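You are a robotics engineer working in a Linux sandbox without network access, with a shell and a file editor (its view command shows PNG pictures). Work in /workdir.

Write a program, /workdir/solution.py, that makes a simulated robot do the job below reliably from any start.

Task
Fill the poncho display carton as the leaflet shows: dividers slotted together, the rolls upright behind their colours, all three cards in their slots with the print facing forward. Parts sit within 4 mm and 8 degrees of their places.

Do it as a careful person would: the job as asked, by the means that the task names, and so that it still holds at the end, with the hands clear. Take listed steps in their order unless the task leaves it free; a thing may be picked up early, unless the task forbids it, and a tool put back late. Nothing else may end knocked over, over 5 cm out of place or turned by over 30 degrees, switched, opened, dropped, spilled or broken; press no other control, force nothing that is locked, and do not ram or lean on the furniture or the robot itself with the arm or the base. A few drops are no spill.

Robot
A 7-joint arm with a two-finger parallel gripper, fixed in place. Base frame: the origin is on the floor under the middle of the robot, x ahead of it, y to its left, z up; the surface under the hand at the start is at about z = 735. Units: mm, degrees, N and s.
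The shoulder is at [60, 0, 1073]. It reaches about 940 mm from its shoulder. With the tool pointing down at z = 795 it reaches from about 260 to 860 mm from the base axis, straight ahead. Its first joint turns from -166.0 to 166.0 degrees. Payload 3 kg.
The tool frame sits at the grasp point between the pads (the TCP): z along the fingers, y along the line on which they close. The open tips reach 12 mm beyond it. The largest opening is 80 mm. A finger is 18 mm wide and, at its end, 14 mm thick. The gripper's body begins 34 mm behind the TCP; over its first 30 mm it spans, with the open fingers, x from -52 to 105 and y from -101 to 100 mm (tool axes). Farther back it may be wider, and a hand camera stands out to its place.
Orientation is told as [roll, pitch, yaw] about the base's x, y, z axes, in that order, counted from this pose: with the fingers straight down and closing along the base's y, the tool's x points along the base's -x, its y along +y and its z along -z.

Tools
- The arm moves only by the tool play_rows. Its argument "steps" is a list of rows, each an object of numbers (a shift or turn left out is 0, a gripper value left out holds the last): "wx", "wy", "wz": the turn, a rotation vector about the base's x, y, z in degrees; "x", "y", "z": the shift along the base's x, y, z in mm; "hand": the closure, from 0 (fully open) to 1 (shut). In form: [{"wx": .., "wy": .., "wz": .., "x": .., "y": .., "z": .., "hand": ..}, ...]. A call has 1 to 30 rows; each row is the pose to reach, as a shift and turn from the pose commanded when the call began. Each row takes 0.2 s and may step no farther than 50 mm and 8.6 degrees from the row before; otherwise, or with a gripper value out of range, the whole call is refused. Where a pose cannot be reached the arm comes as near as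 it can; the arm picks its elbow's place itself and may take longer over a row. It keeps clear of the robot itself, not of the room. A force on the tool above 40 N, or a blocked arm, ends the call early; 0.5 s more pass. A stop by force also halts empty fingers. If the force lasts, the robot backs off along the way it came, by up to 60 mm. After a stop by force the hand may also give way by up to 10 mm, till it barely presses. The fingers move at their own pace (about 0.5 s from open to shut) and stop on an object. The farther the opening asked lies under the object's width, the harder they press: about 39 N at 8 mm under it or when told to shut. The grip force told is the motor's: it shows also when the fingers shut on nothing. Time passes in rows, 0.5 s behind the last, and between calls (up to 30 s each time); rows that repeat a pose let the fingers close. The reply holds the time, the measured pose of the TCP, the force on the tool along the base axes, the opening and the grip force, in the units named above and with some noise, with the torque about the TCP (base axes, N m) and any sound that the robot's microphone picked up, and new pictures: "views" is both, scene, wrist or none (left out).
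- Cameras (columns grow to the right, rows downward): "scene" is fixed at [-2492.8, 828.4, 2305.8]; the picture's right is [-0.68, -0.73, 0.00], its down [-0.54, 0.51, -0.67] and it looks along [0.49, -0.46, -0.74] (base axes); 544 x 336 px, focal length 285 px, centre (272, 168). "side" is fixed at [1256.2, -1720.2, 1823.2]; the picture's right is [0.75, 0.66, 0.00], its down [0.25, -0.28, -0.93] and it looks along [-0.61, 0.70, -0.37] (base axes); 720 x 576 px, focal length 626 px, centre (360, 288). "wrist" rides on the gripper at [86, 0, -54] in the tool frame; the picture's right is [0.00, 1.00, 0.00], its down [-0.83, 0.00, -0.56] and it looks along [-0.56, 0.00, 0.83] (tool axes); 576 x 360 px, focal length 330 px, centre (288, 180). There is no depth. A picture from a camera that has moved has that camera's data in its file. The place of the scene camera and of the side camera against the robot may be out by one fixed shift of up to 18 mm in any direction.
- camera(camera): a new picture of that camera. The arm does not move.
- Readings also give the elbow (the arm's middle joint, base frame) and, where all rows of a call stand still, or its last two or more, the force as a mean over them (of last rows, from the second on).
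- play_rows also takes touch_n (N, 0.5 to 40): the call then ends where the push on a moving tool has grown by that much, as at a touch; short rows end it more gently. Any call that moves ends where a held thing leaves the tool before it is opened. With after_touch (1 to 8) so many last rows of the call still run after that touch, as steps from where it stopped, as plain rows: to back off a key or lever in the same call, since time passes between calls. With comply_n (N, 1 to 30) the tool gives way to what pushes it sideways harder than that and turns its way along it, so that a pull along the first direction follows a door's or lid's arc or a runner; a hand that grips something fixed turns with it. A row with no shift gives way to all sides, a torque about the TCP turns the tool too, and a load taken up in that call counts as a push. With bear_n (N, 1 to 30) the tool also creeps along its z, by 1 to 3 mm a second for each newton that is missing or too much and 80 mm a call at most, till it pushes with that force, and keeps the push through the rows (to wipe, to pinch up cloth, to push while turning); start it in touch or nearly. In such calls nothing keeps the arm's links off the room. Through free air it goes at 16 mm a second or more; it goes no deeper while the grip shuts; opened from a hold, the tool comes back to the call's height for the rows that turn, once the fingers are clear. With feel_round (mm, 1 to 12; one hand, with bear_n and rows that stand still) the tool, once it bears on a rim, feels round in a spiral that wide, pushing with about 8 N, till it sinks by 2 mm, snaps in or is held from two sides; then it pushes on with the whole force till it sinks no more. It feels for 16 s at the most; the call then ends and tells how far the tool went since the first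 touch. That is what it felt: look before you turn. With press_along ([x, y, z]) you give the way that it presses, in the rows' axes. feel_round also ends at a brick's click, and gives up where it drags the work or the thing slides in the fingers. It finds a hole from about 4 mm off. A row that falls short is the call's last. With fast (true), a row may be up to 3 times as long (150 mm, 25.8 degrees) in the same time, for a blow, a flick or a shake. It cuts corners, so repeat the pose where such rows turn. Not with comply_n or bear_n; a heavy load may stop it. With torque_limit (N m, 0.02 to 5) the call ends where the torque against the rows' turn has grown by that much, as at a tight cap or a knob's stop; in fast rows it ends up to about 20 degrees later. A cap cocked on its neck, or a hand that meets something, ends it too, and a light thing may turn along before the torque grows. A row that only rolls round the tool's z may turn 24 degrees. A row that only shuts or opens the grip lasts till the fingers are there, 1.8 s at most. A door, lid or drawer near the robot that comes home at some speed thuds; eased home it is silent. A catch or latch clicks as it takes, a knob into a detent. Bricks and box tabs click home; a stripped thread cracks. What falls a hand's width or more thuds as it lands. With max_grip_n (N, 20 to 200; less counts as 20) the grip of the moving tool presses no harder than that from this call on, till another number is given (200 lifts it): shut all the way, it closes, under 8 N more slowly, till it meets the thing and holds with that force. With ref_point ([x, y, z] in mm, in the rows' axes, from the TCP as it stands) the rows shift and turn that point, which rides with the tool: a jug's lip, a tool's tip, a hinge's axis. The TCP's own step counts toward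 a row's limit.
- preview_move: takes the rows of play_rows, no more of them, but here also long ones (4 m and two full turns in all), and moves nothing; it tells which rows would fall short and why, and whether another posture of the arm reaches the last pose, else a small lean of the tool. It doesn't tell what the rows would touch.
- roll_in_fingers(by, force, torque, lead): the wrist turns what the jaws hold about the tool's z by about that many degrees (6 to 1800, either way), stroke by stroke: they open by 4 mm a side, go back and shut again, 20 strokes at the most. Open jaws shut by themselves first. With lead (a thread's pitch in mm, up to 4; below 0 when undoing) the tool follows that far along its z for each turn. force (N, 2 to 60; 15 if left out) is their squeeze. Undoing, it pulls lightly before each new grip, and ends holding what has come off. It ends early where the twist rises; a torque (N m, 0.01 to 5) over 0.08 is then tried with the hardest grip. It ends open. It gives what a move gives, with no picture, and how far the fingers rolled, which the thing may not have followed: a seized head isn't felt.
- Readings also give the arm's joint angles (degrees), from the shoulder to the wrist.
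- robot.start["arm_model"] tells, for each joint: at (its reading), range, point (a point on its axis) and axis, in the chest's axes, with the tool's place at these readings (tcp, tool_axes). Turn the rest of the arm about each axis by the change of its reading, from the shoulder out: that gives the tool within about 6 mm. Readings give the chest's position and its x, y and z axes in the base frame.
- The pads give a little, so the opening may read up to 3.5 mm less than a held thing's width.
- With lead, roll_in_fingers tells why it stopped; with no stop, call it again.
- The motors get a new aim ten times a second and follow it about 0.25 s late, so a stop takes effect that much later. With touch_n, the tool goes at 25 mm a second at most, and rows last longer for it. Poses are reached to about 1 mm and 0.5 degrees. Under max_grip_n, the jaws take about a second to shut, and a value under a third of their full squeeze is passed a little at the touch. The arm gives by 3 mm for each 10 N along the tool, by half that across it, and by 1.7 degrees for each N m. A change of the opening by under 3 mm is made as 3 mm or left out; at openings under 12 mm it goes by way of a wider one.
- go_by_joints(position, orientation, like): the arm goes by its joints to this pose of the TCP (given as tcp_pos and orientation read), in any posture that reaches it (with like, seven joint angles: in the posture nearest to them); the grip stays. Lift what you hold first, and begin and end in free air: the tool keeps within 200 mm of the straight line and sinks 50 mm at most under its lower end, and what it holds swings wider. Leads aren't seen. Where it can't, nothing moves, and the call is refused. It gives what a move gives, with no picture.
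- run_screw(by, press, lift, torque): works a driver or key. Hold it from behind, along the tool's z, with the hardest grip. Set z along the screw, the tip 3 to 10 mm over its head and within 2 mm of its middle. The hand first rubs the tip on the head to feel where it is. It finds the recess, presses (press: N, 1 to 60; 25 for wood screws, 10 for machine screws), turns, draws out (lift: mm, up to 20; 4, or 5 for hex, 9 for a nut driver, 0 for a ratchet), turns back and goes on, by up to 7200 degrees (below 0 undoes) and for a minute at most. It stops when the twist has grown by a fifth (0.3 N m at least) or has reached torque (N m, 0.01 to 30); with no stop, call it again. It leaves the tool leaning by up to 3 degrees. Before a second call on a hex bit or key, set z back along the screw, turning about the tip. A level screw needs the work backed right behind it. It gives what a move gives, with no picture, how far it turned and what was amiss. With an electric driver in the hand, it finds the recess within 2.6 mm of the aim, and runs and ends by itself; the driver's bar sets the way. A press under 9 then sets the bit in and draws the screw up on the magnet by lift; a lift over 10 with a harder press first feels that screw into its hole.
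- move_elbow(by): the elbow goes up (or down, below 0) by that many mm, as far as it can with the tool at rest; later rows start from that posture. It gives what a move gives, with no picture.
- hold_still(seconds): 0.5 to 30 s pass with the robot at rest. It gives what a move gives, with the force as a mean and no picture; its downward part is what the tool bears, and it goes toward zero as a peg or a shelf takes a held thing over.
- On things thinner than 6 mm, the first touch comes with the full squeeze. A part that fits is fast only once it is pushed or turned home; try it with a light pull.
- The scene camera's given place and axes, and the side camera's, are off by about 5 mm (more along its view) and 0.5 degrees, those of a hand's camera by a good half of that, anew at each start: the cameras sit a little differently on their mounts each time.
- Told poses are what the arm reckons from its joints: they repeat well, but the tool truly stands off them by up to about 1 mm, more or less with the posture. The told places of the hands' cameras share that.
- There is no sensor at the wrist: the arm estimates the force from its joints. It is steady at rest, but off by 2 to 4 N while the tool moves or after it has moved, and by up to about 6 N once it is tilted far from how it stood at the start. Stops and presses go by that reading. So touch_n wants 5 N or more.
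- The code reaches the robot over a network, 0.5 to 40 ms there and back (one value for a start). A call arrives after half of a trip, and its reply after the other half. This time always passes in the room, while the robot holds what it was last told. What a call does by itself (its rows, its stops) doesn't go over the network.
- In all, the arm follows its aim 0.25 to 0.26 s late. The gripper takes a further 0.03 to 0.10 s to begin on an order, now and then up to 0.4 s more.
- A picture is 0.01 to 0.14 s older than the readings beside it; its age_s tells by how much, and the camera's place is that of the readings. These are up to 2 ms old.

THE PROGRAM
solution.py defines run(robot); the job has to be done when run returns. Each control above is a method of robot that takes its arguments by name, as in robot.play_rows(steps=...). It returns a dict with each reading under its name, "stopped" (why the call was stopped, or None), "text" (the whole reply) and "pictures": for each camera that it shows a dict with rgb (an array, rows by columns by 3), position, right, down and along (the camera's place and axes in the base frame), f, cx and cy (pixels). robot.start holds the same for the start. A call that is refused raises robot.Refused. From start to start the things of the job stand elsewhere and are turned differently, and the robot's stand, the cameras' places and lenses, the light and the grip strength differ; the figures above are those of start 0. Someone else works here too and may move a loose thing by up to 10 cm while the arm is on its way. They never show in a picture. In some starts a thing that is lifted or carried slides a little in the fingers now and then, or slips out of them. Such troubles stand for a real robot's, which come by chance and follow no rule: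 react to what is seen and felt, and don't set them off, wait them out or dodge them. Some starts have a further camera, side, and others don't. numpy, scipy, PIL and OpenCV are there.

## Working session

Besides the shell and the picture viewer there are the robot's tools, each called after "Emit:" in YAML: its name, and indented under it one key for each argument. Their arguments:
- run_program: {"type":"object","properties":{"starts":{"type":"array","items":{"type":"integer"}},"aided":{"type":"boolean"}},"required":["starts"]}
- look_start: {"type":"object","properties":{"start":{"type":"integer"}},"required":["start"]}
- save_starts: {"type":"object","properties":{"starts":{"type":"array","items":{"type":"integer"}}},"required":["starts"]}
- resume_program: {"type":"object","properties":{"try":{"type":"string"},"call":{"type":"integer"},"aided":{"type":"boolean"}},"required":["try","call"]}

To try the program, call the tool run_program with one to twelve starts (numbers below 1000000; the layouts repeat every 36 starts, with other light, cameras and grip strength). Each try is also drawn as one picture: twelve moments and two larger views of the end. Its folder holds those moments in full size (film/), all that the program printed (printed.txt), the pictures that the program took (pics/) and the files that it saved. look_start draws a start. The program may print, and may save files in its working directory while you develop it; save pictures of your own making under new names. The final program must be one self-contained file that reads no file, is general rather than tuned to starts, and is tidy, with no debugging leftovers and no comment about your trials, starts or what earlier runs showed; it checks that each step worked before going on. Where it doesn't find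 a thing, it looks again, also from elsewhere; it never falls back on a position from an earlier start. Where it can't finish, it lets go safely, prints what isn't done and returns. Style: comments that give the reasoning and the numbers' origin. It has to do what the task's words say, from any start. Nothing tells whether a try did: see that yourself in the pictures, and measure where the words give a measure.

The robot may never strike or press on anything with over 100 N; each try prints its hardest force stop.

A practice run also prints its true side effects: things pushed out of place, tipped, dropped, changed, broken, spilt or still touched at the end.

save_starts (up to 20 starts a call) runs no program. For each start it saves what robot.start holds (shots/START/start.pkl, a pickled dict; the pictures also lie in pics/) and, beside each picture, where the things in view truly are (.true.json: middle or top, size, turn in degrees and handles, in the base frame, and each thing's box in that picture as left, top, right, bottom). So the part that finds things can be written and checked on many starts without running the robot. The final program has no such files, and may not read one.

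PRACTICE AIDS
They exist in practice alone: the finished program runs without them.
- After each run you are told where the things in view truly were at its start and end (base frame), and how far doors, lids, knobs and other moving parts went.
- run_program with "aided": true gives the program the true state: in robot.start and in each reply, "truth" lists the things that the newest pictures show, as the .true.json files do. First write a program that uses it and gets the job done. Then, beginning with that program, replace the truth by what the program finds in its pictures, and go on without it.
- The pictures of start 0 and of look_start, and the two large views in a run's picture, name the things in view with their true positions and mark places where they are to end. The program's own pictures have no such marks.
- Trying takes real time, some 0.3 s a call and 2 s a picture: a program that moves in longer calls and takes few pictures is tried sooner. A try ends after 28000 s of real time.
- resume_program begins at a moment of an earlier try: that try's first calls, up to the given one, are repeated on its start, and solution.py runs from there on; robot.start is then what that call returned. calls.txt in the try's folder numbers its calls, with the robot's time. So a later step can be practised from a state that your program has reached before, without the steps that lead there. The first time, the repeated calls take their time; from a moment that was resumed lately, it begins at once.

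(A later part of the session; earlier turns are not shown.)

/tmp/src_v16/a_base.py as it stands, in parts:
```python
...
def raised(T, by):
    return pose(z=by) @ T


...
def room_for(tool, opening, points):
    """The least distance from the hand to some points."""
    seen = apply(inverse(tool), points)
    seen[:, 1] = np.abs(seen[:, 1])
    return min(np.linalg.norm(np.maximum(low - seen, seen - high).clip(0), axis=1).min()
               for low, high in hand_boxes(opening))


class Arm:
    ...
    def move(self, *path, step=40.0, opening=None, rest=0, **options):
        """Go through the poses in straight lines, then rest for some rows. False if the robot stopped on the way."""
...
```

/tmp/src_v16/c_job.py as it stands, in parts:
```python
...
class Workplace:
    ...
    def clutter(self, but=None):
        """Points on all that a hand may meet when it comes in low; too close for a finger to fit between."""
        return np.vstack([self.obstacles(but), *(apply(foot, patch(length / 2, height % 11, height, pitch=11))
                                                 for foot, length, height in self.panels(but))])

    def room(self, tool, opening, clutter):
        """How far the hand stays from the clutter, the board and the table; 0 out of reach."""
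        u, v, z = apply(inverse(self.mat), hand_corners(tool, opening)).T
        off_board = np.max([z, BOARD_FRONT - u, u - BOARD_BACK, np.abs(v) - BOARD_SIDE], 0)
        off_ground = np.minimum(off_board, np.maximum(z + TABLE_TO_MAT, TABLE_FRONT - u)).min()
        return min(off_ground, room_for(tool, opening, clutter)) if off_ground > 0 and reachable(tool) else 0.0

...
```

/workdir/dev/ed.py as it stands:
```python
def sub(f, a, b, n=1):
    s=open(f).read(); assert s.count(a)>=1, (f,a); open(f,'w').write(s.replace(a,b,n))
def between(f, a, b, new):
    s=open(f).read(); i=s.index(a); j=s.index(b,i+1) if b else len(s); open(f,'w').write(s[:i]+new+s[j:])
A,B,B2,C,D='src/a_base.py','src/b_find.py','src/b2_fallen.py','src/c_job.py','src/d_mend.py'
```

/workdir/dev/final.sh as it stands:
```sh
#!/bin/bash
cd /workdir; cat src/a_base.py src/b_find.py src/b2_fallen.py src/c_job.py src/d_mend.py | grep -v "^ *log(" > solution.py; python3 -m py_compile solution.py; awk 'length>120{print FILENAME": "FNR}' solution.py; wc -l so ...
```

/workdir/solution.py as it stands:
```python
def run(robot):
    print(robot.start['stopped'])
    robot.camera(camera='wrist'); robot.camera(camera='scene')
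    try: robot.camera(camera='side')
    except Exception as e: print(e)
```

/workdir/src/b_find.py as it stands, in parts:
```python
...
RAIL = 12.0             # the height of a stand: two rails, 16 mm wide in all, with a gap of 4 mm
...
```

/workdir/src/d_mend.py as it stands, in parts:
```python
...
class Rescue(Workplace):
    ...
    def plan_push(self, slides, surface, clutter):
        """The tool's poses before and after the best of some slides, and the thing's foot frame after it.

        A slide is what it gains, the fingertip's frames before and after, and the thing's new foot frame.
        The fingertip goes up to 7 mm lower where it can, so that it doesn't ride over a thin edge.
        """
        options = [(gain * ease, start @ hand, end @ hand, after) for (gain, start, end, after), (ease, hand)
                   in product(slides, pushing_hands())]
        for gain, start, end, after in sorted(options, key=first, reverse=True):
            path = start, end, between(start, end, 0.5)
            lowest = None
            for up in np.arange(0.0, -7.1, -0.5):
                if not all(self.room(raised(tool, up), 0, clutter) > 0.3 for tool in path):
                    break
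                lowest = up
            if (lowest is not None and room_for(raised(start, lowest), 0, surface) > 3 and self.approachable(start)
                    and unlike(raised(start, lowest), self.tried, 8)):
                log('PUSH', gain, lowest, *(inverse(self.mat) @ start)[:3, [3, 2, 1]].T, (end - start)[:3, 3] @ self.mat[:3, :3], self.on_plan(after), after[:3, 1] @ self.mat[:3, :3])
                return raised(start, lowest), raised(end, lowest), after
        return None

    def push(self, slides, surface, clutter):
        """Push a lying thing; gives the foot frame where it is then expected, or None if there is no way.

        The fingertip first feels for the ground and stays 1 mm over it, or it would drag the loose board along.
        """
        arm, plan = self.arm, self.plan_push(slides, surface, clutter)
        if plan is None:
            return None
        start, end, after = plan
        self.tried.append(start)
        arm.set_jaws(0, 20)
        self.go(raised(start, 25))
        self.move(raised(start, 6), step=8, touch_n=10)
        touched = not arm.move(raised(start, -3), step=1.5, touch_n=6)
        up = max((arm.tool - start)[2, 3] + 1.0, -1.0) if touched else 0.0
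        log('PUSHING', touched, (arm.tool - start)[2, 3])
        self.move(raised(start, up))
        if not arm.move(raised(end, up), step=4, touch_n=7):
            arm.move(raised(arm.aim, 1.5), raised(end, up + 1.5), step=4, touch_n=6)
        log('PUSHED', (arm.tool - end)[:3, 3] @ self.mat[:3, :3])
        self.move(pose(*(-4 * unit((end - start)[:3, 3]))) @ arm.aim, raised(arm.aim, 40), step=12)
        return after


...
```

```bash
cd /workdir && for r in runs/037_*; do echo $r; awk '/## grip ONE/{f=1} f' $r/log.txt | grep "^## \(tap\|grip\|MISSED\|seated\)" | sed 's/## //' | cut -c1-70 | tr '\n' ';' | cut -c1-1500; echo; done; sleep 200; cat /tmp/resc_before.txt | cut -c1-260
```

```text
runs/037_start154
grip ONE SIZE card 0 90 0.00 0 5;tap 0 True [ 0.03 -0.97 17.2 ] -15.50;seated ONE_SIZE_card 0 17 True 17.20 [ 0.03 -0.97 17.2 ];grip NEW card 15 90 -2.50 12 5;tap 0 True [-0.01 -0.41 21.73] -9.49;seated NEW_card 0 22 True 21.73 [-0.01 -0.41 21.73];

runs/037_start155
grip ONE SIZE card 0 90 0.00 0 5;tap 0 False [-0.04  1.18 33.35] 0.25;tap -0.60 False [-0.39  0.82 33.25] 0.15;tap 0.60 True [ 1.42 -1.16 17.2 ] -15.45;seated ONE_SIZE_card 0.60 17 True 17.20 [ 1.42 -1.16 17.2 ];grip NEW card 0 90 0.00 0 5;grip NEW card 0 90 0.00 0 5;tap 0 True [ 0.07 -0.98 18.2 ] -14.47;seated NEW_card 0 18 True 18.20 [ 0.07 -0.98 18.2 ];

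runs/037_start156
grip ONE SIZE card 0 90 0.00 0 5;tap 0 True [-0.01 -1.03 17.8 ] -14.90;seated ONE_SIZE_card 0 18 True 17.80 [-0.01 -1.03 17.8 ];grip NEW card 0 90 0.00 0 5;tap 0 True [ 0.   -1.24 18.3 ] -14.43;seated NEW_card 0 18 True 18.30 [ 0.   -1.24 18.3 ];

runs/037_start168
grip ONE SIZE card 0 90 0.00 0 5;tap 0 False [ 0.72  1.04 33.88] 0.75;tap -0.60 True [ 0.53 -0.92 17.8 ] -14.85;seated ONE_SIZE_card -0.60 18 True 17.80 [ 0.53 -0.92 17.8 ];grip NEW card 15 90 -2.50 12 5;tap 0 True [ 0.14 -0.77 23.13] -8.13;seated NEW_card 0 23 True 23.11 [ 0.14 -0.77 23.13];

runs/037_start169

runs/037_start170
grip ONE SIZE card 0 90 0.00 0 5;tap 0 True [-0.18 -0.85 18.3 ] -14.38;seated ONE_SIZE_card 0 18 True 18.30 [-0.18 -0.85 18.3 ];grip NEW card 0 90 0.00 0 5;tap 0 False [ 1.04  0.47 33.39] 0.31;tap -0.60 False [ 0.78  0.61 32.87] -0.19;tap 0.60 False [ 2.91 -0.87 31.94] -1.09;tap 0 False [ 1.96 -3.03 31.73] -1.29;tap -1.20 False [ 1.39 -1.9  31.03] -1.99;tap 1.20 False [ 3.05 -2.1  31.03] -1.99;tap -0.60 False [ 1.14 -2.32 31.13] -1.89;tap 0.60 False [ 2.59 -1.82 31.03] -1.99;tap -1.80 True [-0.38 -1.33 19.8 ] -12.89;seated NEW_card -1.80 17 True 19.80 [-0.38 -1.33 19.8 ];

runs/037_start171
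grip ONE SIZE card 0 90 0.00 0 5;tap 0 False [ 1.    0.92 33.61] 0.54;tap -0.60 True [ 0.37 -0.93 16.8 ] -15.86;seated ONE_SIZE_card -0.60 17 True 16.80 [ 0.37 -0.93 16.8 ];grip NEW card 0 90 0.00 0 5;tap 0 True [ 0.11 -1.   17.  ] -15.69;seated NEW_card 0 17 True 17.00 [ 0.11 -1.   17.  ];

runs/037_start206
grip ONE SIZE card 0 90 0.00 0 5;tap 0 True [ 0.14 -0.78 18.5 ] -14.22;seated ONE_SIZE_card 0 18 True 18.50 [ 0.14 -0.78 18.5 ];grip NEW card 0 90 0.00 0 5;tap 0 True [ 0.52 -0.49 17.3 ] -15.35;seated NEW_card 0 17 True 17.30 [ 0.52 -0.49 17.3 ];

0 567 back long divider (-143,273,0°) >-15,-55> (-144,227,6°) >-15,-55> (-144,183,13°) >-26,-15> (-153,171,20°) >-12,-12> (-156,163,23°) >6,21> (-155,174,24°) GRIP w45 o30 g102,58 b47 z[ 0.7  -0.07 -0.71] cost -5 25
1 717 front long divider (-141,273,0°) >-30,0> (-154,276,-7°) >48,-28> (-135,251,-20°) >-39,39> (-147,282,-32°) >-22,22> (-153,295,-38°) GRIP w45 o42 g-87,51 b82 z[ 0.65 -0.28 -0.71] cost -52 17
2 667 right short divider (-88,144,-77°) >-56,-0> (-136,138,-72°) >-31,0> (-161,138,-72°) GRIP w55 o56 g-69,44 b93 z[ 0.42 -0.39 -0.82] cost -48 9
3 617 left short divider (-96,184,-34°) >-55,15> (-134,198,-50°) >-22,-22> (-154,185,-53°) >5,-20> (-155,177,-57°) RISK >-22,-22> (-175,165,-62°) GRIP w15 o80 g-69,44 b93 z[ 0.69 -0.69 -0.23] cost -89 18
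4 717 left short divider (-171,75,-30°) >-16,59> (-167,110,-46°) >-21,21> (-174,122,-56°) GRIP w45 o42 g-69,44 b90 z[ 0.4  -0.59 -0.71] cost -68 7
5 717 middle short divider (-55,275,0°) >-55,0> (-95,269,15°) >-53,-14> (-135,252,29°) >-39,-39> (-147,224,46°) >-21,-21> (-154,212,56°) >-14,-53> (-150,180,73°) GRIP w55 o36 g72,35 b82 z[ 0.55 -0.17 -0.82] cost -9 16
6 567 left short divider (-191,275,0°) RISK >-30,-0> (-205,271,10°) GRIP w45 o30 g54,51 b82 z[ 0.89 -0.03 -0.46] cost -57 9
7 717 back long divider (-188,275,0°) RISK >-30,-0> (-201,272,8°) GRIP w55 o36 g87,51 b82 z[ 0.79  0.1  -0.6 ] cost -47 11
8 567 middle short divider (-135,20,0°) >-43,-43> (-149,-11,16°) >-48,-28> (-167,-34,34°) >-21,-21> (-173,-48,43°) >-15,-26> (-175,-64,51°) >0,35> (-175,-39,52°) RISK >-34,-9> (-195,-46,60°) GRIP w30 o80 g72,8 b81 z[ 0.22 -0.84 -0.5 ] cost -7 48
9 672 front long divider (-40,142,0°) GRIP w30 o80 g-8,44 b100 z[ 0.84 -0.25 -0.49] cost -89 2
10 667 ONE SIZE card (-40,160,-37°) >-55,0> (-90,159,-36°) >-55,0> (-140,158,-34°) >-30,0> (-165,157,-33°) >-15,9> (-175,163,-33°) RISK >-26,15> (-193,178,-40°) GRIP w55 o36 g-18,68 b47 z[ 0.57 -0.1  -0.82] cost -3 21
11 667 header card (-40,270,-6°) >-56,0> (-83,278,-14°) >-57,-0> (-125,285,-23°) >-48,28> (-146,305,-36°) GRIP w0 o16 g-102,110 b90 z[ 0.81 -0.58  0.  ] cost -115 13
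```

```bash
cd /workdir && python3 - <<'E'
exec(open('dev/ed.py').read())
sub(D,'''        The fingertip goes up to 7 mm lower where it can, so that it doesn't ride over a thin edge.
        """
''','''        The fingertip goes up to 7 mm lower where it can, so that it doesn't ride over a thin edge. It may skim the
        ground and the rails, but the hand keeps 3 mm from what is taller, as that is less well known.
        """
        tall = clutter[clutter[:, 2] > self.mat[2, 3] + RAIL + 1]
''')
sub(D,'''                if not all(self.room(raised(tool, up), 0, clutter) > 0.3 for tool in path):
                    break
''','''                if not all(self.room(tool, 0, clutter) > 0.3 and room_for(tool, 0, tall) > 3
                           for tool in raised(path, up)):
                    break
''')
sub(D,"path = start, end, between(start, end, 0.5)","path = np.array([start, end, between(start, end, 0.5)])")
sub(D,'''        if not arm.move(raised(end, up), step=4, touch_n=7):
''','''        # After a mere touch the fingertip may have met the ground, so it goes on a little higher.
        if not arm.move(raised(end, up), step=4, touch_n=7) and 'limit' not in arm.stopped:
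''')
E
grep -h "STOP" runs/03[67]*/log.txt runs/037*/log.txt | sed 's/.*STOP: //' | sed 's/[0-9]\+/N/g' | cut -c1-150 | sort | uniq -c | sort -rn | head; grep -h "STOP" runs/0[0-3]*/log.txt | sed 's/.*STOP: //' | sed 's/[0-9]\+/N/g' | cut -c1-150 | sort | uniq -c | sort -rn | head -20; python3 dev/resc.py > /tmp/resc_after.txt 2>&1 &
sleep 560
```

```text
    286 stopped in row N touch
     62 stopped in row N: touch
      4 stopped in row N: the held thing left the tool; the commanded pose is now the measured one
      2 stopped in row N: the held thing left the tool; the commanded pose is now the measured one | heard: thud
      2 stopped in row N: the force on the tool passed its limit at N N (the readings are from after the stop); the commanded pose is now the measured one | h
   1604 stopped in row N touch
    680 stopped in row N: touch
     29 stopped in row N: the held thing left the tool; the commanded pose is now the measured one
     19 stopped in row N: the force on the tool changed by as much as was asked; the commanded pose now lies on the row's line, as far al
     17 stopped in row N: the force on the tool passed its limit at N N (the readings are from after the stop); the commanded pose is now the measured one
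     13 the held thing left the tool; the commanded pose is now the measured one | heard: thud
     13 stopped in row N: it sank and bears again, or is held from two sides; the commanded pose is now the measured one
     10 stopped in row N: the force on the tool changed by as much as was asked; the commanded pose now lies on the row's line, as far alo
      8 stopped in row N: the held thing left the tool; the commanded pose is now the measured one | heard: thud
      5 the held thing left the tool; the commanded pose is now the measured one
      1 stopped in row N: touch | heard: thud
      1 stopped in row N: the held thing left the tool; the commanded pose is now the measured one PIC N
      1 stopped in row N: the force on the tool passed its limit at N N (the readings are from after the stop); the commanded pose is now the measured one | h
```

```bash
cd /workdir; pgrep -af resc.py; wc -l /tmp/resc_before.txt /tmp/resc_after.txt; grep -n "tall\b\|'limit'" src/d_mend.py; grep -H "passed its limit" runs/0[0-3]*/log.txt | sed 's/ p=.*passed its limit//' | cut -c1-170
```

```text
   40 /tmp/resc_before.txt
   40 /tmp/resc_after.txt
   80 total
69:        tall = clutter[clutter[:, 2] > self.mat[2, 3] + RAIL + 1]
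76:                if not all(self.room(tool, 0, clutter) > 0.3 and room_for(tool, 0, tall) > 3
104:        if not arm.move(raised(end, up), step=4, touch_n=7) and 'limit' not in arm.stopped:
runs/016_start107/log.txt:133 t=244.8 level_on_mat/go  at 40 N (the readings are from after the stop); the commanded pose is now the measured one
runs/016_start107/log.txt:<run_path>.Trouble: the arm was stopped in row 5: the force on the tool passed its limit at 40 N (the readings are from after the stop); the com
runs/017_start104/log.txt:54 t=110.9 go  at 40 N (the readings are from after the stop); the commanded pose is now the measured one
runs/017_start104/log.txt:<run_path>.Trouble: the arm was stopped in row 6: the force on the tool passed its limit at 40 N (the readings are from after the stop); the com
runs/017_start106/log.txt:50 t=103.1 go  at 40 N (the readings are from after the stop); the commanded pose is now the measured one
runs/017_start106/log.txt:<run_path>.Trouble: the arm was stopped in row 6: the force on the tool passed its limit at 40 N (the readings are from after the stop); the com
runs/020_start126/log.txt:240 t=374.5 fit_rolls/fit_roll/take_roll/take_roll/go  at 40 N (the readings are from after the stop); the commanded pose is now the measured on
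runs/020_start126/log.txt:## TROUBLE the arm was stopped in row 2: the force on the tool passed its limit at 40 N (the readings are from after the stop); the commanded po
runs/020_start126/log.txt:256 t=397.2 fit_rolls/fit_roll/take_roll/take_roll/go  at 40 N (the readings are from after the stop); the commanded pose is now the measured on
runs/020_start126/log.txt:## TROUBLE the arm was stopped in row 2: the force on the tool passed its limit at 40 N (the readings are from after the stop); the commanded po
runs/020_start126/log.txt:272 t=421.5 fit_rolls/fit_roll/take_roll/take_roll/go  at 40 N (the readings are from after the stop); the commanded pose is now the measured on
runs/020_start126/log.txt:## TROUBLE the arm was stopped in row 2: the force on the tool passed its limit at 40 N (the readings are from after the stop); the commanded po
runs/020_start126/log.txt:288 t=445.9 fit_rolls/fit_roll/take_roll/take_roll/go  at 40 N (the readings are from after the stop); the commanded pose is now the measured on
runs/020_start126/log.txt:## TROUBLE the arm was stopped in row 2: the force on the tool passed its limit at 40 N (the readings are from after the stop); the commanded po
runs/020_start126/log.txt:<run_path>.Trouble: the arm was stopped in row 2: the force on the tool passed its limit at 40 N (the readings are from after the stop); the com
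runs/023_start128/log.txt:811 t=2334.2 fit_sheets/restand/push {'touch_n': 6} at 40 N (the readings are from after the stop); the commanded pose is now the measured one
runs/023_start134/log.txt:178 t=434.6 fit_sheets/restand/push {'touch_n': 7} at 44 N (the readings are from after the stop); the commanded pose is now the measured one
runs/023_start137/log.txt:169 t=471.3 fit_sheets/restand/pick_up  at 40 N (the readings are from after the stop); the commanded pose is now the measured one
runs/023_start137/log.txt:## TROUBLE the arm was stopped in row 1: the force on the tool passed its limit at 40 N (the readings are from after the stop); the commanded po
runs/028_start130/log.txt:1930 t=4154.0 fit_sheets/restand/rescue/pick_up/<genexpr> {'max_grip_n': 20, 'touch_n': 20} at 40 N (the readings are from after the stop); the 
runs/028_start131/log.txt:454 t=1199.9 fit_sheets/restand/push {'touch_n': 7} at 40 N (the readings are from after the stop); the commanded pose is now the measured one
runs/028_start133/log.txt:1578 t=4138.6 fit_sheets/restand/rescue/pick_up/<genexpr> {'max_grip_n': 20, 'touch_n': 20} at 40 N (the readings are from after the stop); the 
runs/028_start134/log.txt:737 t=2061.2 fit_sheets/restand/push {'touch_n': 7} at 40 N (the readings are from after the stop); the commanded pose is now the measured one
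runs/032_start146/log.txt:235 t=597.6 fit_sheets/restand/rescue/pick_up/<genexpr> {'max_grip_n': 20, 'touch_n': 20} at 40 N (the readings are from after the stop); the co
runs/032_start146/log.txt:1605 t=4238.2 fit_sheets/restand/rescue/pick_up/<genexpr> {'max_grip_n': 20, 'touch_n': 20} at 40 N (the readings are from after the stop); the 
runs/032_start147/log.txt:1013 t=2360.5 fit_sheets/restand/rescue/pick_up/<genexpr> {'max_grip_n': 20, 'touch_n': 20} at 40 N (the readings are from after the stop); the 
runs/037_start169/log.txt:163 t=394.0 fit_sheets/restand/push_sheet/push {'touch_n': 7} at 252 N (the readings are from after the stop); the commanded pose is now the mea
```

```bash
cd /workdir && diff <(sed 's/ [0-9]*$//' /tmp/resc_before.txt) <(sed 's/ [0-9]*$//' /tmp/resc_after.txt) | cut -c1-330; echo; grep -c STUCK /tmp/resc_before.txt /tmp/resc_after.txt; grep STUCK /tmp/resc_after.txt | cut -c1-200
```

```text
2c2
< 1 717 front long divider (-141,273,0°) >-30,0> (-154,276,-7°) >48,-28> (-135,251,-20°) >-39,39> (-147,282,-32°) >-22,22> (-153,295,-38°) GRIP w45 o42 g-87,51 b82 z[ 0.65 -0.28 -0.71] cost -52
---
> 1 717 front long divider (-141,273,0°) >-30,-51> (-149,233,9°) >-15,-56> (-148,189,16°) >-17,-4> (-154,186,20°) >39,39> (-142,217,32°) >-26,-15> (-152,208,39°) GRIP w55 o56 g102,44 b93 z[ 0.57  0.09 -0.82] cost -45
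9c9
< 8 567 middle short divider (-135,20,0°) >-43,-43> (-149,-11,16°) >-48,-28> (-167,-34,34°) >-21,-21> (-173,-48,43°) >-15,-26> (-175,-64,51°) >0,35> (-175,-39,52°) RISK >-34,-9> (-195,-46,60°) GRIP w30 o80 g72,8 b81 z[ 0.22 -0.84 -0.5 ] cost -7
---
> 8 567 middle short divider (-135,20,0°) >-43,-43> (-149,-11,16°) >-48,-28> (-167,-34,34°) >-21,-21> (-173,-48,43°) >-15,-26> (-175,-64,51°) RISK >-34,-9> (-195,-71,59°) RISK >-34,-9> (-210,-71,70°) RISK >-0,32> (-210,-46,70°) RISK >0,32> (-211,-21,71°) GRIP w30 o26 g69,12 b93 z[ 0.16 -0.85 -0.5 ] cost -32
11c11
< 10 667 ONE SIZE card (-40,160,-37°) >-55,0> (-90,159,-36°) >-55,0> (-140,158,-34°) >-30,0> (-165,157,-33°) >-15,9> (-175,163,-33°) RISK >-26,15> (-193,178,-40°) GRIP w55 o36 g-18,68 b47 z[ 0.57 -0.1  -0.82] cost -3
---
> 10 667 ONE SIZE card (-40,160,-37°) >-55,0> (-90,159,-36°) >-55,0> (-140,158,-34°) >-30,0> (-165,157,-33°) >-15,-9> (-175,154,-37°) RISK >-27,15> (-194,169,-43°) GRIP w55 o36 g-18,68 b47 z[ 0.56 -0.13 -0.82] cost -3
14c14
< 13 567 front long divider (-116,157,0°) >-51,-29> (-136,130,12°) >-31,-0> (-149,130,20°) >-17,-5> (-155,127,23°) GRIP w55 o36 g102,58 b47 z[ 0.55 -0.02 -0.83] cost 6
---
> 13 567 front long divider (-116,157,0°) >-28,-48> (-133,112,4°) >-30,0> (-146,110,12°) >-25,-25> (-153,93,18°) >-13,-13> (-156,86,20°) >9,32> (-154,109,23°) GRIP w55 o36 g102,58 b48 z[ 0.51 -0.17 -0.84] cost 12
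25c25
< 24 667 NEW card (-1,164,0°) >-55,0> (-48,157,12°) >-57,0> (-93,149,29°) >-57,-0> (-143,149,29°) >-30,-8> (-167,143,28°) >-13,13> (-177,149,32°) RISK >-22,22> (-195,166,34°) GRIP w55 o56 g-18,5 b81 z[ 0.56 -0.11 -0.82] cost 48
---
> 24 667 NEW card (-1,164,0°) >-55,0> (-48,157,12°) >-57,0> (-93,149,29°) >-55,-15> (-142,137,26°) >-28,48> (-168,180,30°) >-15,-9> (-177,172,33°) RISK >-22,22> (-196,185,43°) GRIP w55 o56 g-21,8 b77 z[ 0.55 -0.17 -0.82] cost 6
28,38c28,38
< 27 667 NEW card (-1,164,1°) >-55,0> (-48,157,14°) >-53,-14> (-96,143,16°) >-53,-14> (-139,124,30°) >-28,48> (-164,167,30°) >-15,8> (-175,171,33°) RISK >-22,22> (-194,183,43°) GRIP w55 o56 g-28,58 b48 z[ 0.55 -0.04 -0.83] cost 8
< 28 715 NEW card (-1,164,1°) >-55,0> (-48,157,14°) >-57,0> (-92,149,32°) >-56,-0> (-142,149,31°) >-31,0> (-167,150,30°) >-13,13> (-176,156,35°) RISK >-22,22> (-195,168,45°) GRIP w55 o56 g-21,58 b77 z[ 0.55 -0.15 -0.82] cost 13
< 29 667 NEW card (-3,151,0°) >-55,15> (-38,150,29°) >-57,-0> (-88,150,30°) >-56,0> (-138,152,27°) >-54,-15> (-170,133,54°) >0,55> (-171,182,56°) >-19,5> (-177,186,47°) RISK >-21,-21> (-196,176,36°) GRIP w55 o56 g-18,5 b81 z[ 0.57 -0.09 -0.82] cost 48
< 30 667 NEW card (-28,163,6°) >-56,0> (-67,152,30°) >-56,0> (-117,154,27°) >-55,-15> (-165,141,28°) >-8,30> (-174,161,38°) RISK >-22,22> (-192,179,39°) GRIP w55 o36 g-28,8 b48 z[ 0.57 -0.06 -0.82] cost 84
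< 31 567 NEW card (-28,163,6°) >-56,-0> (-67,152,30°) >-56,0> (-117,154,27°) >-57,0> (-167,155,25°) >-13,13> (-176,161,30°) RISK >-22,22> (-195,172,40°) GRIP w55 o36 g-28,8 b47 z[ 0.54 -0.2  -0.82] cost 38
< 32 667 NEW card (30,151,0°) >-55,15> (-5,150,29°) >-59,16> (-49,152,49°) >-58,-0> (-99,151,51°) >-53,-14> (-148,140,49°) >-26,-15> (-170,132,42°) >-12,12> (-176,141,37°) RISK >-22,22> (-194,159,37°) GRIP w55 o56 g-18,-2 b41 z[ 0.53 -0.22 -0.82] cost 104
< 33 667 NEW card (60,165,0°) >-55,-0> (13,158,12°) >-57,-0> (-32,150,29°) >-57,0> (-82,150,29°) >-57,-0> (-132,150,29°) >-40,40> (-168,185,30°) >-15,-9> (-177,177,33°) RISK >-22,22> (-196,190,43°) GRIP w55 o56 g-21,8 b77 z[ 0.55 -0.17 -0.82] cost 6
< 34 (470, 540) ONE SIZE card (10,177,7°) >-56,0> (-40,178,5°) >-56,0> (-87,172,17°) >-53,-14> (-136,160,16°) >-48,-28> (-171,129,29°) >-0,58> (-170,179,27°) RISK >-22,22> (-189,191,36°) RISK >-22,-22> (-207,182,23°) GRIP w45 o42 g14,8 b93 z[ 0.42 -0.59 -0.69] cost -32
< 35 (364, 506) ONE SIZE card (53,161,47°) >-29,8> (31,161,56°) >-53,-14> (-17,147,58°) >-26,15> (-35,150,73°) >-57,0> (-85,150,74°) >-57,-0> (-135,149,74°) >-53,14> (-166,167,45°) >-16,9> (-176,173,45°) RISK >-21,-21> (-195,159,39°) GRIP w55 o56 g-18,5 b81 z[ 0.57 -0.06 -0.82] cost 48
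< 36 (293, 505) ONE SIZE card (51,159,-88°) >-30,-8> (31,149,-78°) >-19,5> (24,149,-69°) >-58,15> (-1,158,-28°) >-30,-8> (-26,151,-29°) >-54,14> (-72,155,-14°) >-56,-0> (-122,153,-12°) >-57,-0> (-167,162,-29°) >-15,9> (-175,169,-32°) RISK >-26,15> (-194,184,-39°) GRIP w55 o56 g-18,61 b81 z[ 0.57  0.06 -0.82] cost 8
< 37 (470, 540) ONE SIZE card (24,216,0°) >-55,0> (-23,209,12°) >-53,-14> (-65,189,27°) >-54,-15> (-114,179,24°) >-48,-28> (-148,148,40°) >-12,12> (-156,152,47°) GRIP w55 o36 g28,58 b48 z[ 0.51 -0.27 -0.82] cost 32
---
> 27 667 NEW card (-1,164,1°) >-55,0> (-48,157,14°) >-53,-14> (-96,143,16°) >-57,0> (-142,136,31°) >-28,48> (-167,179,31°) >-15,-9> (-176,172,35°) RISK >-22,22> (-195,184,45°) GRIP w55 o56 g-21,58 b77 z[ 0.54 -0.17 -0.83] cost 13
> 28 715 NEW card (-1,164,1°) >-55,0> (-48,157,14°) >-57,0> (-92,149,32°) >-55,-15> (-141,136,32°) >-28,48> (-166,178,34°) >-15,8> (-177,181,38°) RISK >-22,22> (-196,194,47°) GRIP w55 o56 g-21,58 b77 z[ 0.56 -0.13 -0.82] cost 13
> 29 667 NEW card (-3,151,0°) >-55,15> (-38,150,29°) >-57,-0> (-88,150,30°) >-55,-15> (-137,138,28°) >-54,-15> (-168,119,56°) >-15,26> (-174,141,47°) >-8,29> (-175,164,40°) RISK >-22,22> (-193,181,42°) GRIP w55 o56 g-18,-2 b41 z[ 0.54 -0.18 -0.82] cost 104
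> 30 667 NEW card (-28,163,6°) >-56,0> (-67,152,30°) >-55,-15> (-115,140,28°) >-54,-15> (-164,129,25°) >0,58> (-171,172,48°) >-12,12> (-177,181,43°) RISK >-21,-21> (-196,170,32°) GRIP w55 o56 g-18,5 b81 z[ 0.56 -0.13 -0.82] cost 48
> 31 567 NEW card (-28,163,6°) >-56,-0> (-67,152,30°) >-55,-15> (-115,140,28°) >-54,-15> (-164,129,25°) >0,58> (-171,172,48°) >-12,12> (-177,181,43°) RISK >-21,-21> (-196,170,32°) GRIP w45 o30 g-18,-2 b41 z[ 0.63 -0.33 -0.71] cost 41
> 32 667 NEW card (30,151,0°) >-55,15> (-5,150,29°) RISK STUCK
> 33 667 NEW card (60,165,0°) >-30,-0> (36,162,6°) >-56,0> (-11,155,18°) >-57,15> (-41,157,54°) >-59,0> (-91,156,55°) >-53,-14> (-139,142,57°) >-40,40> (-163,179,37°) >-17,0> (-175,179,37°) RISK >-22,22> (-194,190,48°) GRIP w55 o36 g-28,8 b47 z[ 0.56 -0.12 -0.82] cost 38
> 34 (470, 540) ONE SIZE card (10,177,7°) >-56,0> (-40,178,5°) >-56,0> (-87,172,17°) >-53,-14> (-130,153,30°) >-48,-28> (-168,123,43°) >-16,27> (-175,145,34°) >0,20> (-177,155,39°) RISK >-22,22> (-195,173,41°) GRIP w55 o56 g18,5 b81 z[ 0.57 -0.09 -0.82] cost 48
> 35 (364, 506) ONE SIZE card (53,161,47°) >-34,0> (31,156,56°) >-22,-6> (21,151,60°) >-22,-6> (11,146,65°) RISK STUCK
> 36 (293, 505) ONE SIZE card (51,159,-88°) >-30,-8> (31,149,-78°) RISK STUCK
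> 37 (470, 540) ONE SIZE card (24,216,0°) >-55,0> (-23,209,12°) >-53,-14> (-65,189,27°) >-54,-15> (-114,179,24°) >-48,-28> (-148,148,40°) >-9,16> (-155,157,44°) RISK >-21,21> (-173,175,44°) GRIP w55 o56 g6,68 b50 z[ 0.3   0.49 -0.82] cost -9
40c40
< 39 (293, 505) ONE SIZE card (58,195,-79°) >-54,-14> (10,180,-75°) >-53,-14> (-31,162,-56°) >-53,14> (-79,176,-59°) >-48,-28> (-122,151,-58°) >-48,-28> (-146,126,-28°) >-0,58> (-148,176,-25°) >-15,8> (-155,184,-30°) RISK >-22,-22> (-174,173,-41°) RISK >-22,22> (-193,188,-36°) GRIP w45 o30 g-18,-2 b49 z[ 0.67 -0.32 -0.67] cost 5
---
> 39 (293, 505) ONE SIZE card (58,195,-79°) >-56,0> (14,188,-58°) >-55,-15> (-34,175,-59°) >-55,15> (-82,190,-62°) >-48,-28> (-126,165,-63°) >-48,-28> (-149,140,-33°) >-12,12> (-155,150,-37°) RISK >-22,22> (-174,164,-30°) GRIP w45 o30 g-18,-2 b49 z[ 0.7  -0.26 -0.67] cost 54

/tmp/resc_before.txt:1
/tmp/resc_after.txt:4
26 667 NEW card (-1,164,1°) RISK STUCK 63
32 667 NEW card (30,151,0°) >-55,15> (-5,150,29°) RISK STUCK 79
35 (364, 506) ONE SIZE card (53,161,47°) >-34,0> (31,156,56°) >-22,-6> (21,151,60°) >-22,-6> (11,146,65°) RISK STUCK 148
36 (293, 505) ONE SIZE card (51,159,-88°) >-30,-8> (31,149,-78°) RISK STUCK 87
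```

```bash
cd /workdir && python3 - <<'E'
exec(open('dev/ed.py').read())
sub(D,'''        ground and the rails, but the hand keeps 3 mm from what is taller, as that is less well known.
''','''        ground and the rails, but the hand keeps 3 mm from what is taller, or 1 mm if there is no other way.
''')
sub(D,"        for gain, start, end, after in sorted(options, key=first, reverse=True):\n            path","        for margin, (gain, start, end, after) in product((3, 1), sorted(options, key=first, reverse=True)):\n            path")
sub(D,"room_for(tool, 0, tall) > 3\n","room_for(tool, 0, tall) > margin\n")
E
(timeout 550 python3 dev/resc.py 32 35 | cut -c1-300) & (timeout 550 python3 dev/resc.py 36 26 | cut -c1-300); wait
```

```text
32 667 NEW card (30,151,0°) >-55,15> (-5,150,29°) >-59,16> (-49,152,49°) >-58,-0> (-99,151,51°) >-53,-14> (-148,140,49°) >-26,-15> (-170,132,42°) >-14,53> (-171,176,24°) RISK >-22,22> (-190,188,34°) GRIP w55 o36 g-18,-2 b48 z[ 0.56 -0.11 -0.82] cost 83 74
35 (364, 506) ONE SIZE card (53,161,47°) >-34,0> (31,156,56°) >-22,-6> (21,151,60°) >-22,-6> (11,146,65°) RISK STUCK 224
26 667 NEW card (-1,164,1°) RISK STUCK 111
36 (293, 505) ONE SIZE card (51,159,-88°) >-30,-8> (31,149,-78°) >-19,5> (24,149,-69°) >-58,15> (-1,158,-28°) >-30,-8> (-26,151,-29°) >-18,-5> (-37,148,-29°) >-60,0> (-82,140,-12°) >-55,0> (-127,131,3°) >-55,0> (-168,121,25°) >-8,30> (-174,145,25°) >0,20> 198
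```

```bash
cd /workdir && sed -n 1,74p src/b_find.py; cat src/b2_fallen.py
```

```text
# ---------------------------------------------------------------- the rolls

ROLL_RADIUS, ROLL_HEIGHT = 23.0, 100.0
CAP_HEIGHT = 97.8       # the edge of the black cap, which is 12 mm across, on the roll's domed top
ROLL_GRIP = 78.0        # over the label, and high enough for the fingertips to stay out of the cells
# Radii and heights; they lie close on the shoulder, which a finger comes near when it fits a small card.
ROLL_RINGS = [(23, z) for z in (0, 15, 30, 45, 60, 74, 87)] + [(20.5, 90), (18, 93), (15, 96), (5, 100)]
ROLL_OUTLINE = np.array([(radius * np.cos(angle), radius * np.sin(angle), z)
                         for radius, z in ROLL_RINGS for angle in np.radians(np.arange(0, 360, 15))])
# Each colour's hue, and how far a colour cast may shift it; in the order of the marks on the carton's front.
HUES = {'yellow': (47, 17), 'red': (357, 20), 'blue': (220, 30), 'green': (125, 45)}
Roll = namedtuple('Roll', 'colour place tint')
Cell = namedtuple('Cell', 'name colour place')
# The dividers make cells of 53 mm on the carton's floor, which is 4 mm thick.
CELLS = [Cell(f'{row} {colour} roll', colour, (u, v, 4.0))
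         for colour, v in zip(HUES, (79.5, 26.5, -26.5, -79.5))
         for row, u in (('back', 53.0), ('middle', 0.0), ('front', -53.0))]


def colour_name(rgb):
    hue = cv2.cvtColor(np.float32([[rgb]]), cv2.COLOR_RGB2HSV)[0, 0, 0]
    return next((name for name, (middle, spread) in HUES.items() if abs(wrap(hue - middle)) < spread), None)


def tint_of(rgb):
    """A colour without its brightness."""
    level = rgb.mean(-1, keepdims=True)
    return (rgb - level) / (level + 3)


def find_rolls(view, ground, half_x, half_y):
    """The rolls that stand on the ground frame's x-y plane: black caps with one colour all round them."""
    frame = ground @ pose(z=CAP_HEIGHT)
    colours, x, y = view.plan(frame, half_x + 14, half_y + 14, 1.0)
    chroma = np.nan_to_num(np.ptp(colours, axis=2))
    angles = np.radians(np.arange(0, 360, 30))
    circle = np.c_[np.cos(angles), np.sin(angles)]
    spokes = np.c_[circle, np.zeros(len(circle))]
    # Two of the twelve points on the ring, 10 mm from the middle, may lie in a glint.
    ring = np.sort([shifted(chroma, *(10.0 * way)) for way in circle], axis=0)[2]
    score = cv2.blur((ring - cv2.blur(chroma, (5, 5))) / (ring + 30), (3, 3))
    rolls = []
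    while score.max() > 0.3:
        row, column = np.unravel_index(score.argmax(), score.shape)
        cv2.circle(score, (int(column), int(row)), 15, 0, -1)
        middle = np.array([x[row], y[column], 0.0])
        round_cap = np.nan_to_num(view.colours(apply(frame, middle + 10.0 * spokes)))
        names = [colour_name(rgb) for rgb in round_cap]
        colour = max(HUES, key=names.count)
        if names.count(colour) < 10:
            continue
        # Centre on the cap's edge, which lies where the brightness has risen half way along each spoke.
        radii = np.arange(1.5, 10.5, 0.1)
        for _ in range(2):
            level = np.nan_to_num(view.colours(apply(frame, middle + spokes[:, None] * radii[:, None])).max(2))
            half = (level[:, :5].mean(1) + level[:, -5:].mean(1)) / 2
            edge = radii[0] + 0.1 * (level < half[:, None]).sum(1)
            middle = middle + 2 * (edge[:, None] * spokes).mean(0)
        dark = level[:, 0].mean() < 0.7 * np.median(level[:, -1])
        if dark and 4.2 < edge.mean() < 7.5 and edge.std() < 1.0:
            rolls.append(Roll(colour, apply(ground, middle), np.median(tint_of(round_cap), 0)))
    return rolls


def roll_shows(view, roll):
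    """Whether the cap and the colour round it lie where they should; this also works at a flat angle."""
    sideways = 11.0 * unit(np.cross(roll.place - view.camera[:3, 3], (0, 0, 1)))
    cap, *beside = np.nan_to_num(view.colours(roll.place + [0, 0, CAP_HEIGHT] + np.outer((0, -1, 1), sideways)))
    return all(colour_name(rgb) == roll.colour and np.ptp(cap) < 0.5 * np.ptp(rgb) for rgb in beside)


# ---------------------------------------------------------------- the dividers and cards


# ---------------------------------------------------------------- seeing what has fallen
# A fallen part may lie any way, so many guesses at its pose are held against pictures from all sides.
# A guess is a frame in the part's middle, with y along its length; for a sheet, x is its normal.
# A score judges a stack of guesses from 0 to 1; it forgives errors of about `gap` mm.

def scatter(rng, places, length, width):
    """Guesses in the mat frame at places on its plan: flat, steep, sloping or on end.

    They rest on the mat, on the stands, on the carton or on the rolls; the likelier ways are drawn more often.
    """
    count = len(places)
    lean = rng.choice((0, 0, 45, 90, 90, 135), count) + rng.normal(0, 14, count)
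    slope = rng.normal(0, rng.choice((4, 20), count)) + 90 * (rng.random(count) < 0.06)
    turn = rng.choice((0, 180), count) + rng.normal(0, rng.choice((5, 90), count))
    support = rng.choice((0, 0, 0, 10, 10, 10, 62, 62, 100), count)
    guesses = pose(*places.T, rx=slope, rz=turn) @ pose(ry=lean)
    guesses[:, 2, 3] = np.abs(guesses[:, 2, 1:3]) @ (length, width) / 2 + support
    return guesses


def vary(rng, guesses, amounts):
    """The guesses, moved at random: most along their length and about it, which shows least."""
    steps = rng.normal(size=(len(guesses), 6)) * (0.6, 1.2, 0.6, 0.5, 1.5, 0.5)
    return guesses @ pose(*(steps.T * amounts))


def climb(rng, score, guesses, gaps):
    """Breed the best guesses, judged ever more finely; gives the winner and its score."""
    def rate(guesses, gap):
        return np.concatenate([score(guesses[index:index + 5000], gap) for index in range(0, len(guesses), 5000)])

    for stage, gap in enumerate(gaps):
        # Of guesses that are alike only the best goes on, so that one false hill can't crowd out the others.
        guesses = guesses[np.argsort(-rate(guesses, gap))]
        niches = np.round(guesses[:, :3, 1:] * (2, 2, 1 / 15)).astype(int)
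        guesses = guesses[np.sort(np.unique(niches, axis=0, return_index=True)[1])[:max(20, 2500 >> stage)]]
        for _ in range(5 + 2 * stage):
            brood = vary(rng, np.repeat(guesses, 16, 0), np.tile(np.linspace(0, gap, 16), len(guesses)))
            scores = rate(brood, gap).reshape(-1, 16)
            guesses = brood[16 * np.arange(len(guesses)) + scores.argmax(1)]
    return guesses[scores.max(1).argmax()], scores.max()


def look_up(view, image, middles, axes, points):
    """The image's values at points given along each guess's axes; NaN outside the picture."""
    turn = view.camera[:3, :3].astype(np.float32)
    seen = np.float32(points) @ (np.float32(axes) @ turn) + np.float32(middles - view.camera[:3, 3])[:, None] @ turn
    pixels = seen[..., :2] * (view.focal / np.maximum(seen[..., 2:], 1)) + view.centre
    return cv2.remap(image, np.float32(pixels), None, cv2.INTER_LINEAR,
                     borderMode=cv2.BORDER_CONSTANT, borderValue=(np.nan,) * 4)


def likeness(view, tint):
    """How well each pixel's tint agrees: 1 up to 35 % off, as light and shade make it, and 0 from 60 % on."""
    off = np.linalg.norm(tint_of(view.rgb) - tint, axis=2) / max(np.linalg.norm(tint), 0.3)
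    return np.float32(2.4 - 4 * off).clip(0, 1)


def blank_out(image, view, points):
    """Make the outline of some points count neither for a guess nor against it."""
    cv2.fillConvexPoly(image, cv2.convexHull(np.int32(np.round(view.project(points)))), (np.nan,) * 4)


def sheet_score(views, sheet, tints, panels, leaflet):
    """A score for a sheet: each of its four edges has to show, with the sheet's tint on the inner side.

    Stands and table are as brown as a divider, so edges that known panels explain count only a third.
    The leaflet is as white as a card and shows pictures of all parts, so it is left out.
    """
    images = []
    for view in views:
        unexplained = np.ones(view.rgb.shape[:2], np.uint8)
        cv2.polylines(unexplained, np.int32(np.round(view.project(panels))), True, 0)
        images.append(cv2.merge([np.log(view.rgb[..., RED] + 10), np.log(view.rgb[..., BLUE] + 10),
                                 cv2.distanceTransform(unexplained, cv2.DIST_L2, 3).clip(0, 50),
                                 np.max([likeness(view, tint) for tint in tints], 0)]))
        blank_out(images[-1], view, leaflet)
    half = np.array([sheet.length, sheet.height]) / 2
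    face = np.array([(x * sheet.tab / 2, y * half[1], 0) for x in (-0.8, -0.4, 0, 0.4, 0.8) for y in (-0.6, 0, 0.6)])

    def score(guesses, gap):
        middles, axes = guesses[:, :3, 3], guesses[:, :3, [1, 2, 0]].transpose(0, 2, 1)
        count = 4 if gap > 6 else 8
        spread = (np.arange(count) + 0.5) / count * 2 - 1
        total = 1.0
        for out, way in ((1, -1), (1, 1), (0, -1), (0, 1)):     # the foot, the top and the two ends
            along, outward, length = axes[:, 1 - out], way * axes[:, out], half[1 - out]
            centres = middles + half[out] * outward
            if sheet.tab < sheet.length and (out, way) == (1, -1):
                length = sheet.tab / 2
            elif sheet.tab < sheet.length and out == 0:
                centres, length = centres + TAB_HEIGHT / 2 * along, length - TAB_HEIGHT / 2
            points = [(length * part, step, 0) for step in (-gap, gap) for part in spread]
            found, weights = 0.0, 0.7       # the head start marks down an edge that few pictures show
            for view, image in zip(views, images):
                # Compare across the edge as this camera sees it; a picture that sees the sheet edge-on counts little.
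                across = np.cross(along, view.camera[:3, 3] - centres)
                across /= np.linalg.norm(across, axis=1, keepdims=True)
                facing, thick = (across * outward).sum(1), THICKNESS * np.abs((across * axes[:, 2]).sum(1))
                across *= np.sign(facing)[:, None]
                inner, outer = np.split(look_up(view, image, centres + across * thick[:, None] / 2,
                                                np.stack([along, across, outward], 1), points), 2, 1)
                fresh = ((inner[..., 2] + outer[..., 2] - 2 * gap - 2) / 3).clip(0.35, 1)
                edge = fresh * inner[..., 3] * (np.abs(inner - outer)[..., :2].mean(-1) / 0.2).clip(0, 1)
                weight = ((np.abs(facing) * half[out] + thick) / (3 * gap + 4)).clip(0, 1)
                found = found + weight * np.nan_to_num(edge).mean(1)
                weights = weights + weight * np.isfinite(edge).mean(1)
            total = total * (0.1 + found / weights)
        # Print and slits may take up three tenths of the face.
        alike = np.stack([look_up(view, image, middles, axes, face)[..., 3] for view, image in zip(views, images)])
        alike = np.nansum(alike, (0, 2)) / (np.isfinite(alike).sum((0, 2)) + 1)
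        return total ** 0.25 * np.minimum(alike / 0.7, 1) ** 2
    return score


def right_way_round(views, sheet, middle):
    """Of the four ways in which a sheet fits its outline, the foot frame whose holes and lettering are seen best."""
    blank = patch(sheet.tab / 2 - 4, 6, (TAB_HEIGHT if sheet.tab < sheet.length else sheet.height) - 4)

    def evidence(foot, view):
        def levels(points):
            return np.log(view.colours(apply(foot, points)) + 10)

        sight = unit(apply(inverse(foot), view.camera[:3, 3]) - (0, 0, sheet.height / 2))[0]
        holes = text = 0.0
        if len(sheet.holes):
            holes = np.abs(levels(sheet.holes) - np.median(levels(blank), 0)).mean(1).clip(0, 0.5).mean()
        if is_card(sheet) and sight < 0:
            # Lettering varies within 6 mm along its rows, which shade doesn't. Mere grain speaks against that way.
            rows = levels(sheet.text).mean(1).reshape(-1, 6)
            text = np.abs(rows[2:] - rows[:-2]).mean() - 0.04
        return np.nan_to_num(sight ** 2 * (holes + text))

    feet = [middle @ pose(rx=over, rz=turn) @ pose(z=-sheet.height / 2) for over in (0, 180) for turn in (0, 180)]
    log('WAYS', np.array([sum(evidence(foot, view) for view in views) for foot in feet]))
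    return max(feet, key=lambda foot: sum(evidence(foot, view) for view in views))


def roll_patches(gap):
    """Points (along, across, toward the camera) on a roll's two coloured bands, on its label and round it.

    The label reaches from 19 to 57 mm over the foot, which tells the foot from the top.
    """
    def skin(heights, inset=gap):
        return [(z - 50, (ROLL_RADIUS - inset) * np.sin(angle), (ROLL_RADIUS - inset) * np.cos(angle))
                for z in heights for angle in np.radians((-80, -40, 0, 40, 80))]

    round_it = [(z - 50, side * (ROLL_RADIUS + gap), 0) for z in (10, 68, 80) for side in (-1, 1)]
    ends = [(-50 - gap, 0, ROLL_RADIUS + gap), (-50 - gap, 0, -ROLL_RADIUS - gap), (50 + gap, 0, 0)]
    return skin((1 + gap, 18 - gap)), skin((59 + gap, 87 - gap)), skin((19 + gap, 57 - gap), 0), round_it + ends


def roll_score(views, tint, known):
    """A score for a roll: its tint on both bands, and neither on the label nor round it. Known rolls are left out."""
    masks = []
    for view in views:
        masks.append(likeness(view, tint))
        for outline in known:
            blank_out(masks[-1], view, outline)

    def score(guesses, gap):
        patches = roll_patches(gap)
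        member = np.repeat(np.eye(4), [len(points) for points in patches], 0)
        middles, along = guesses[:, :3, 3], guesses[:, :3, 1]
        right, seen = 0.0, 4.0      # the head start marks down a patch that few pictures show
        for view, mask in zip(views, masks):
            across = np.cross(view.camera[:3, 3] - middles, along)
            across /= np.linalg.norm(across, axis=1, keepdims=True)
            axes = np.stack([along, across, np.cross(along, across)], 1)
            found = look_up(view, mask, middles, axes, np.vstack(patches))
            right = right + np.nan_to_num(np.abs(found - member[:, 2:].sum(1))) @ member
            seen = seen + np.isfinite(found) @ member
        return (right / seen).prod(1)
    return score
```

```bash
cd /workdir && dev/final.sh && python3 dev/names.py | grep -v "unused local"; grep -n "log(" solution.py; cp -r src /tmp/src_v17; cp solution.py /tmp/final_v17.py; mkdir -p dev/snap && cp solution.py dev/snap/final_v17.py
```

```text
1924 solution.py
unused globals {'Cell', 'run'}
unused methods set()
unused attrs set()
353:    fall = np.log((level[index, best - 12] + 10) / (level[index, best + 12] + 10))
384:        level = np.log(colours + 10)
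592:        inner, outer = (np.log(view.colours(apply(foot, spots + way * gap * np.array(across))) + 10)
687:        images.append(cv2.merge([np.log(view.rgb[..., RED] + 10), np.log(view.rgb[..., BLUE] + 10),
735:            return np.log(view.colours(apply(foot, points)) + 10)
```

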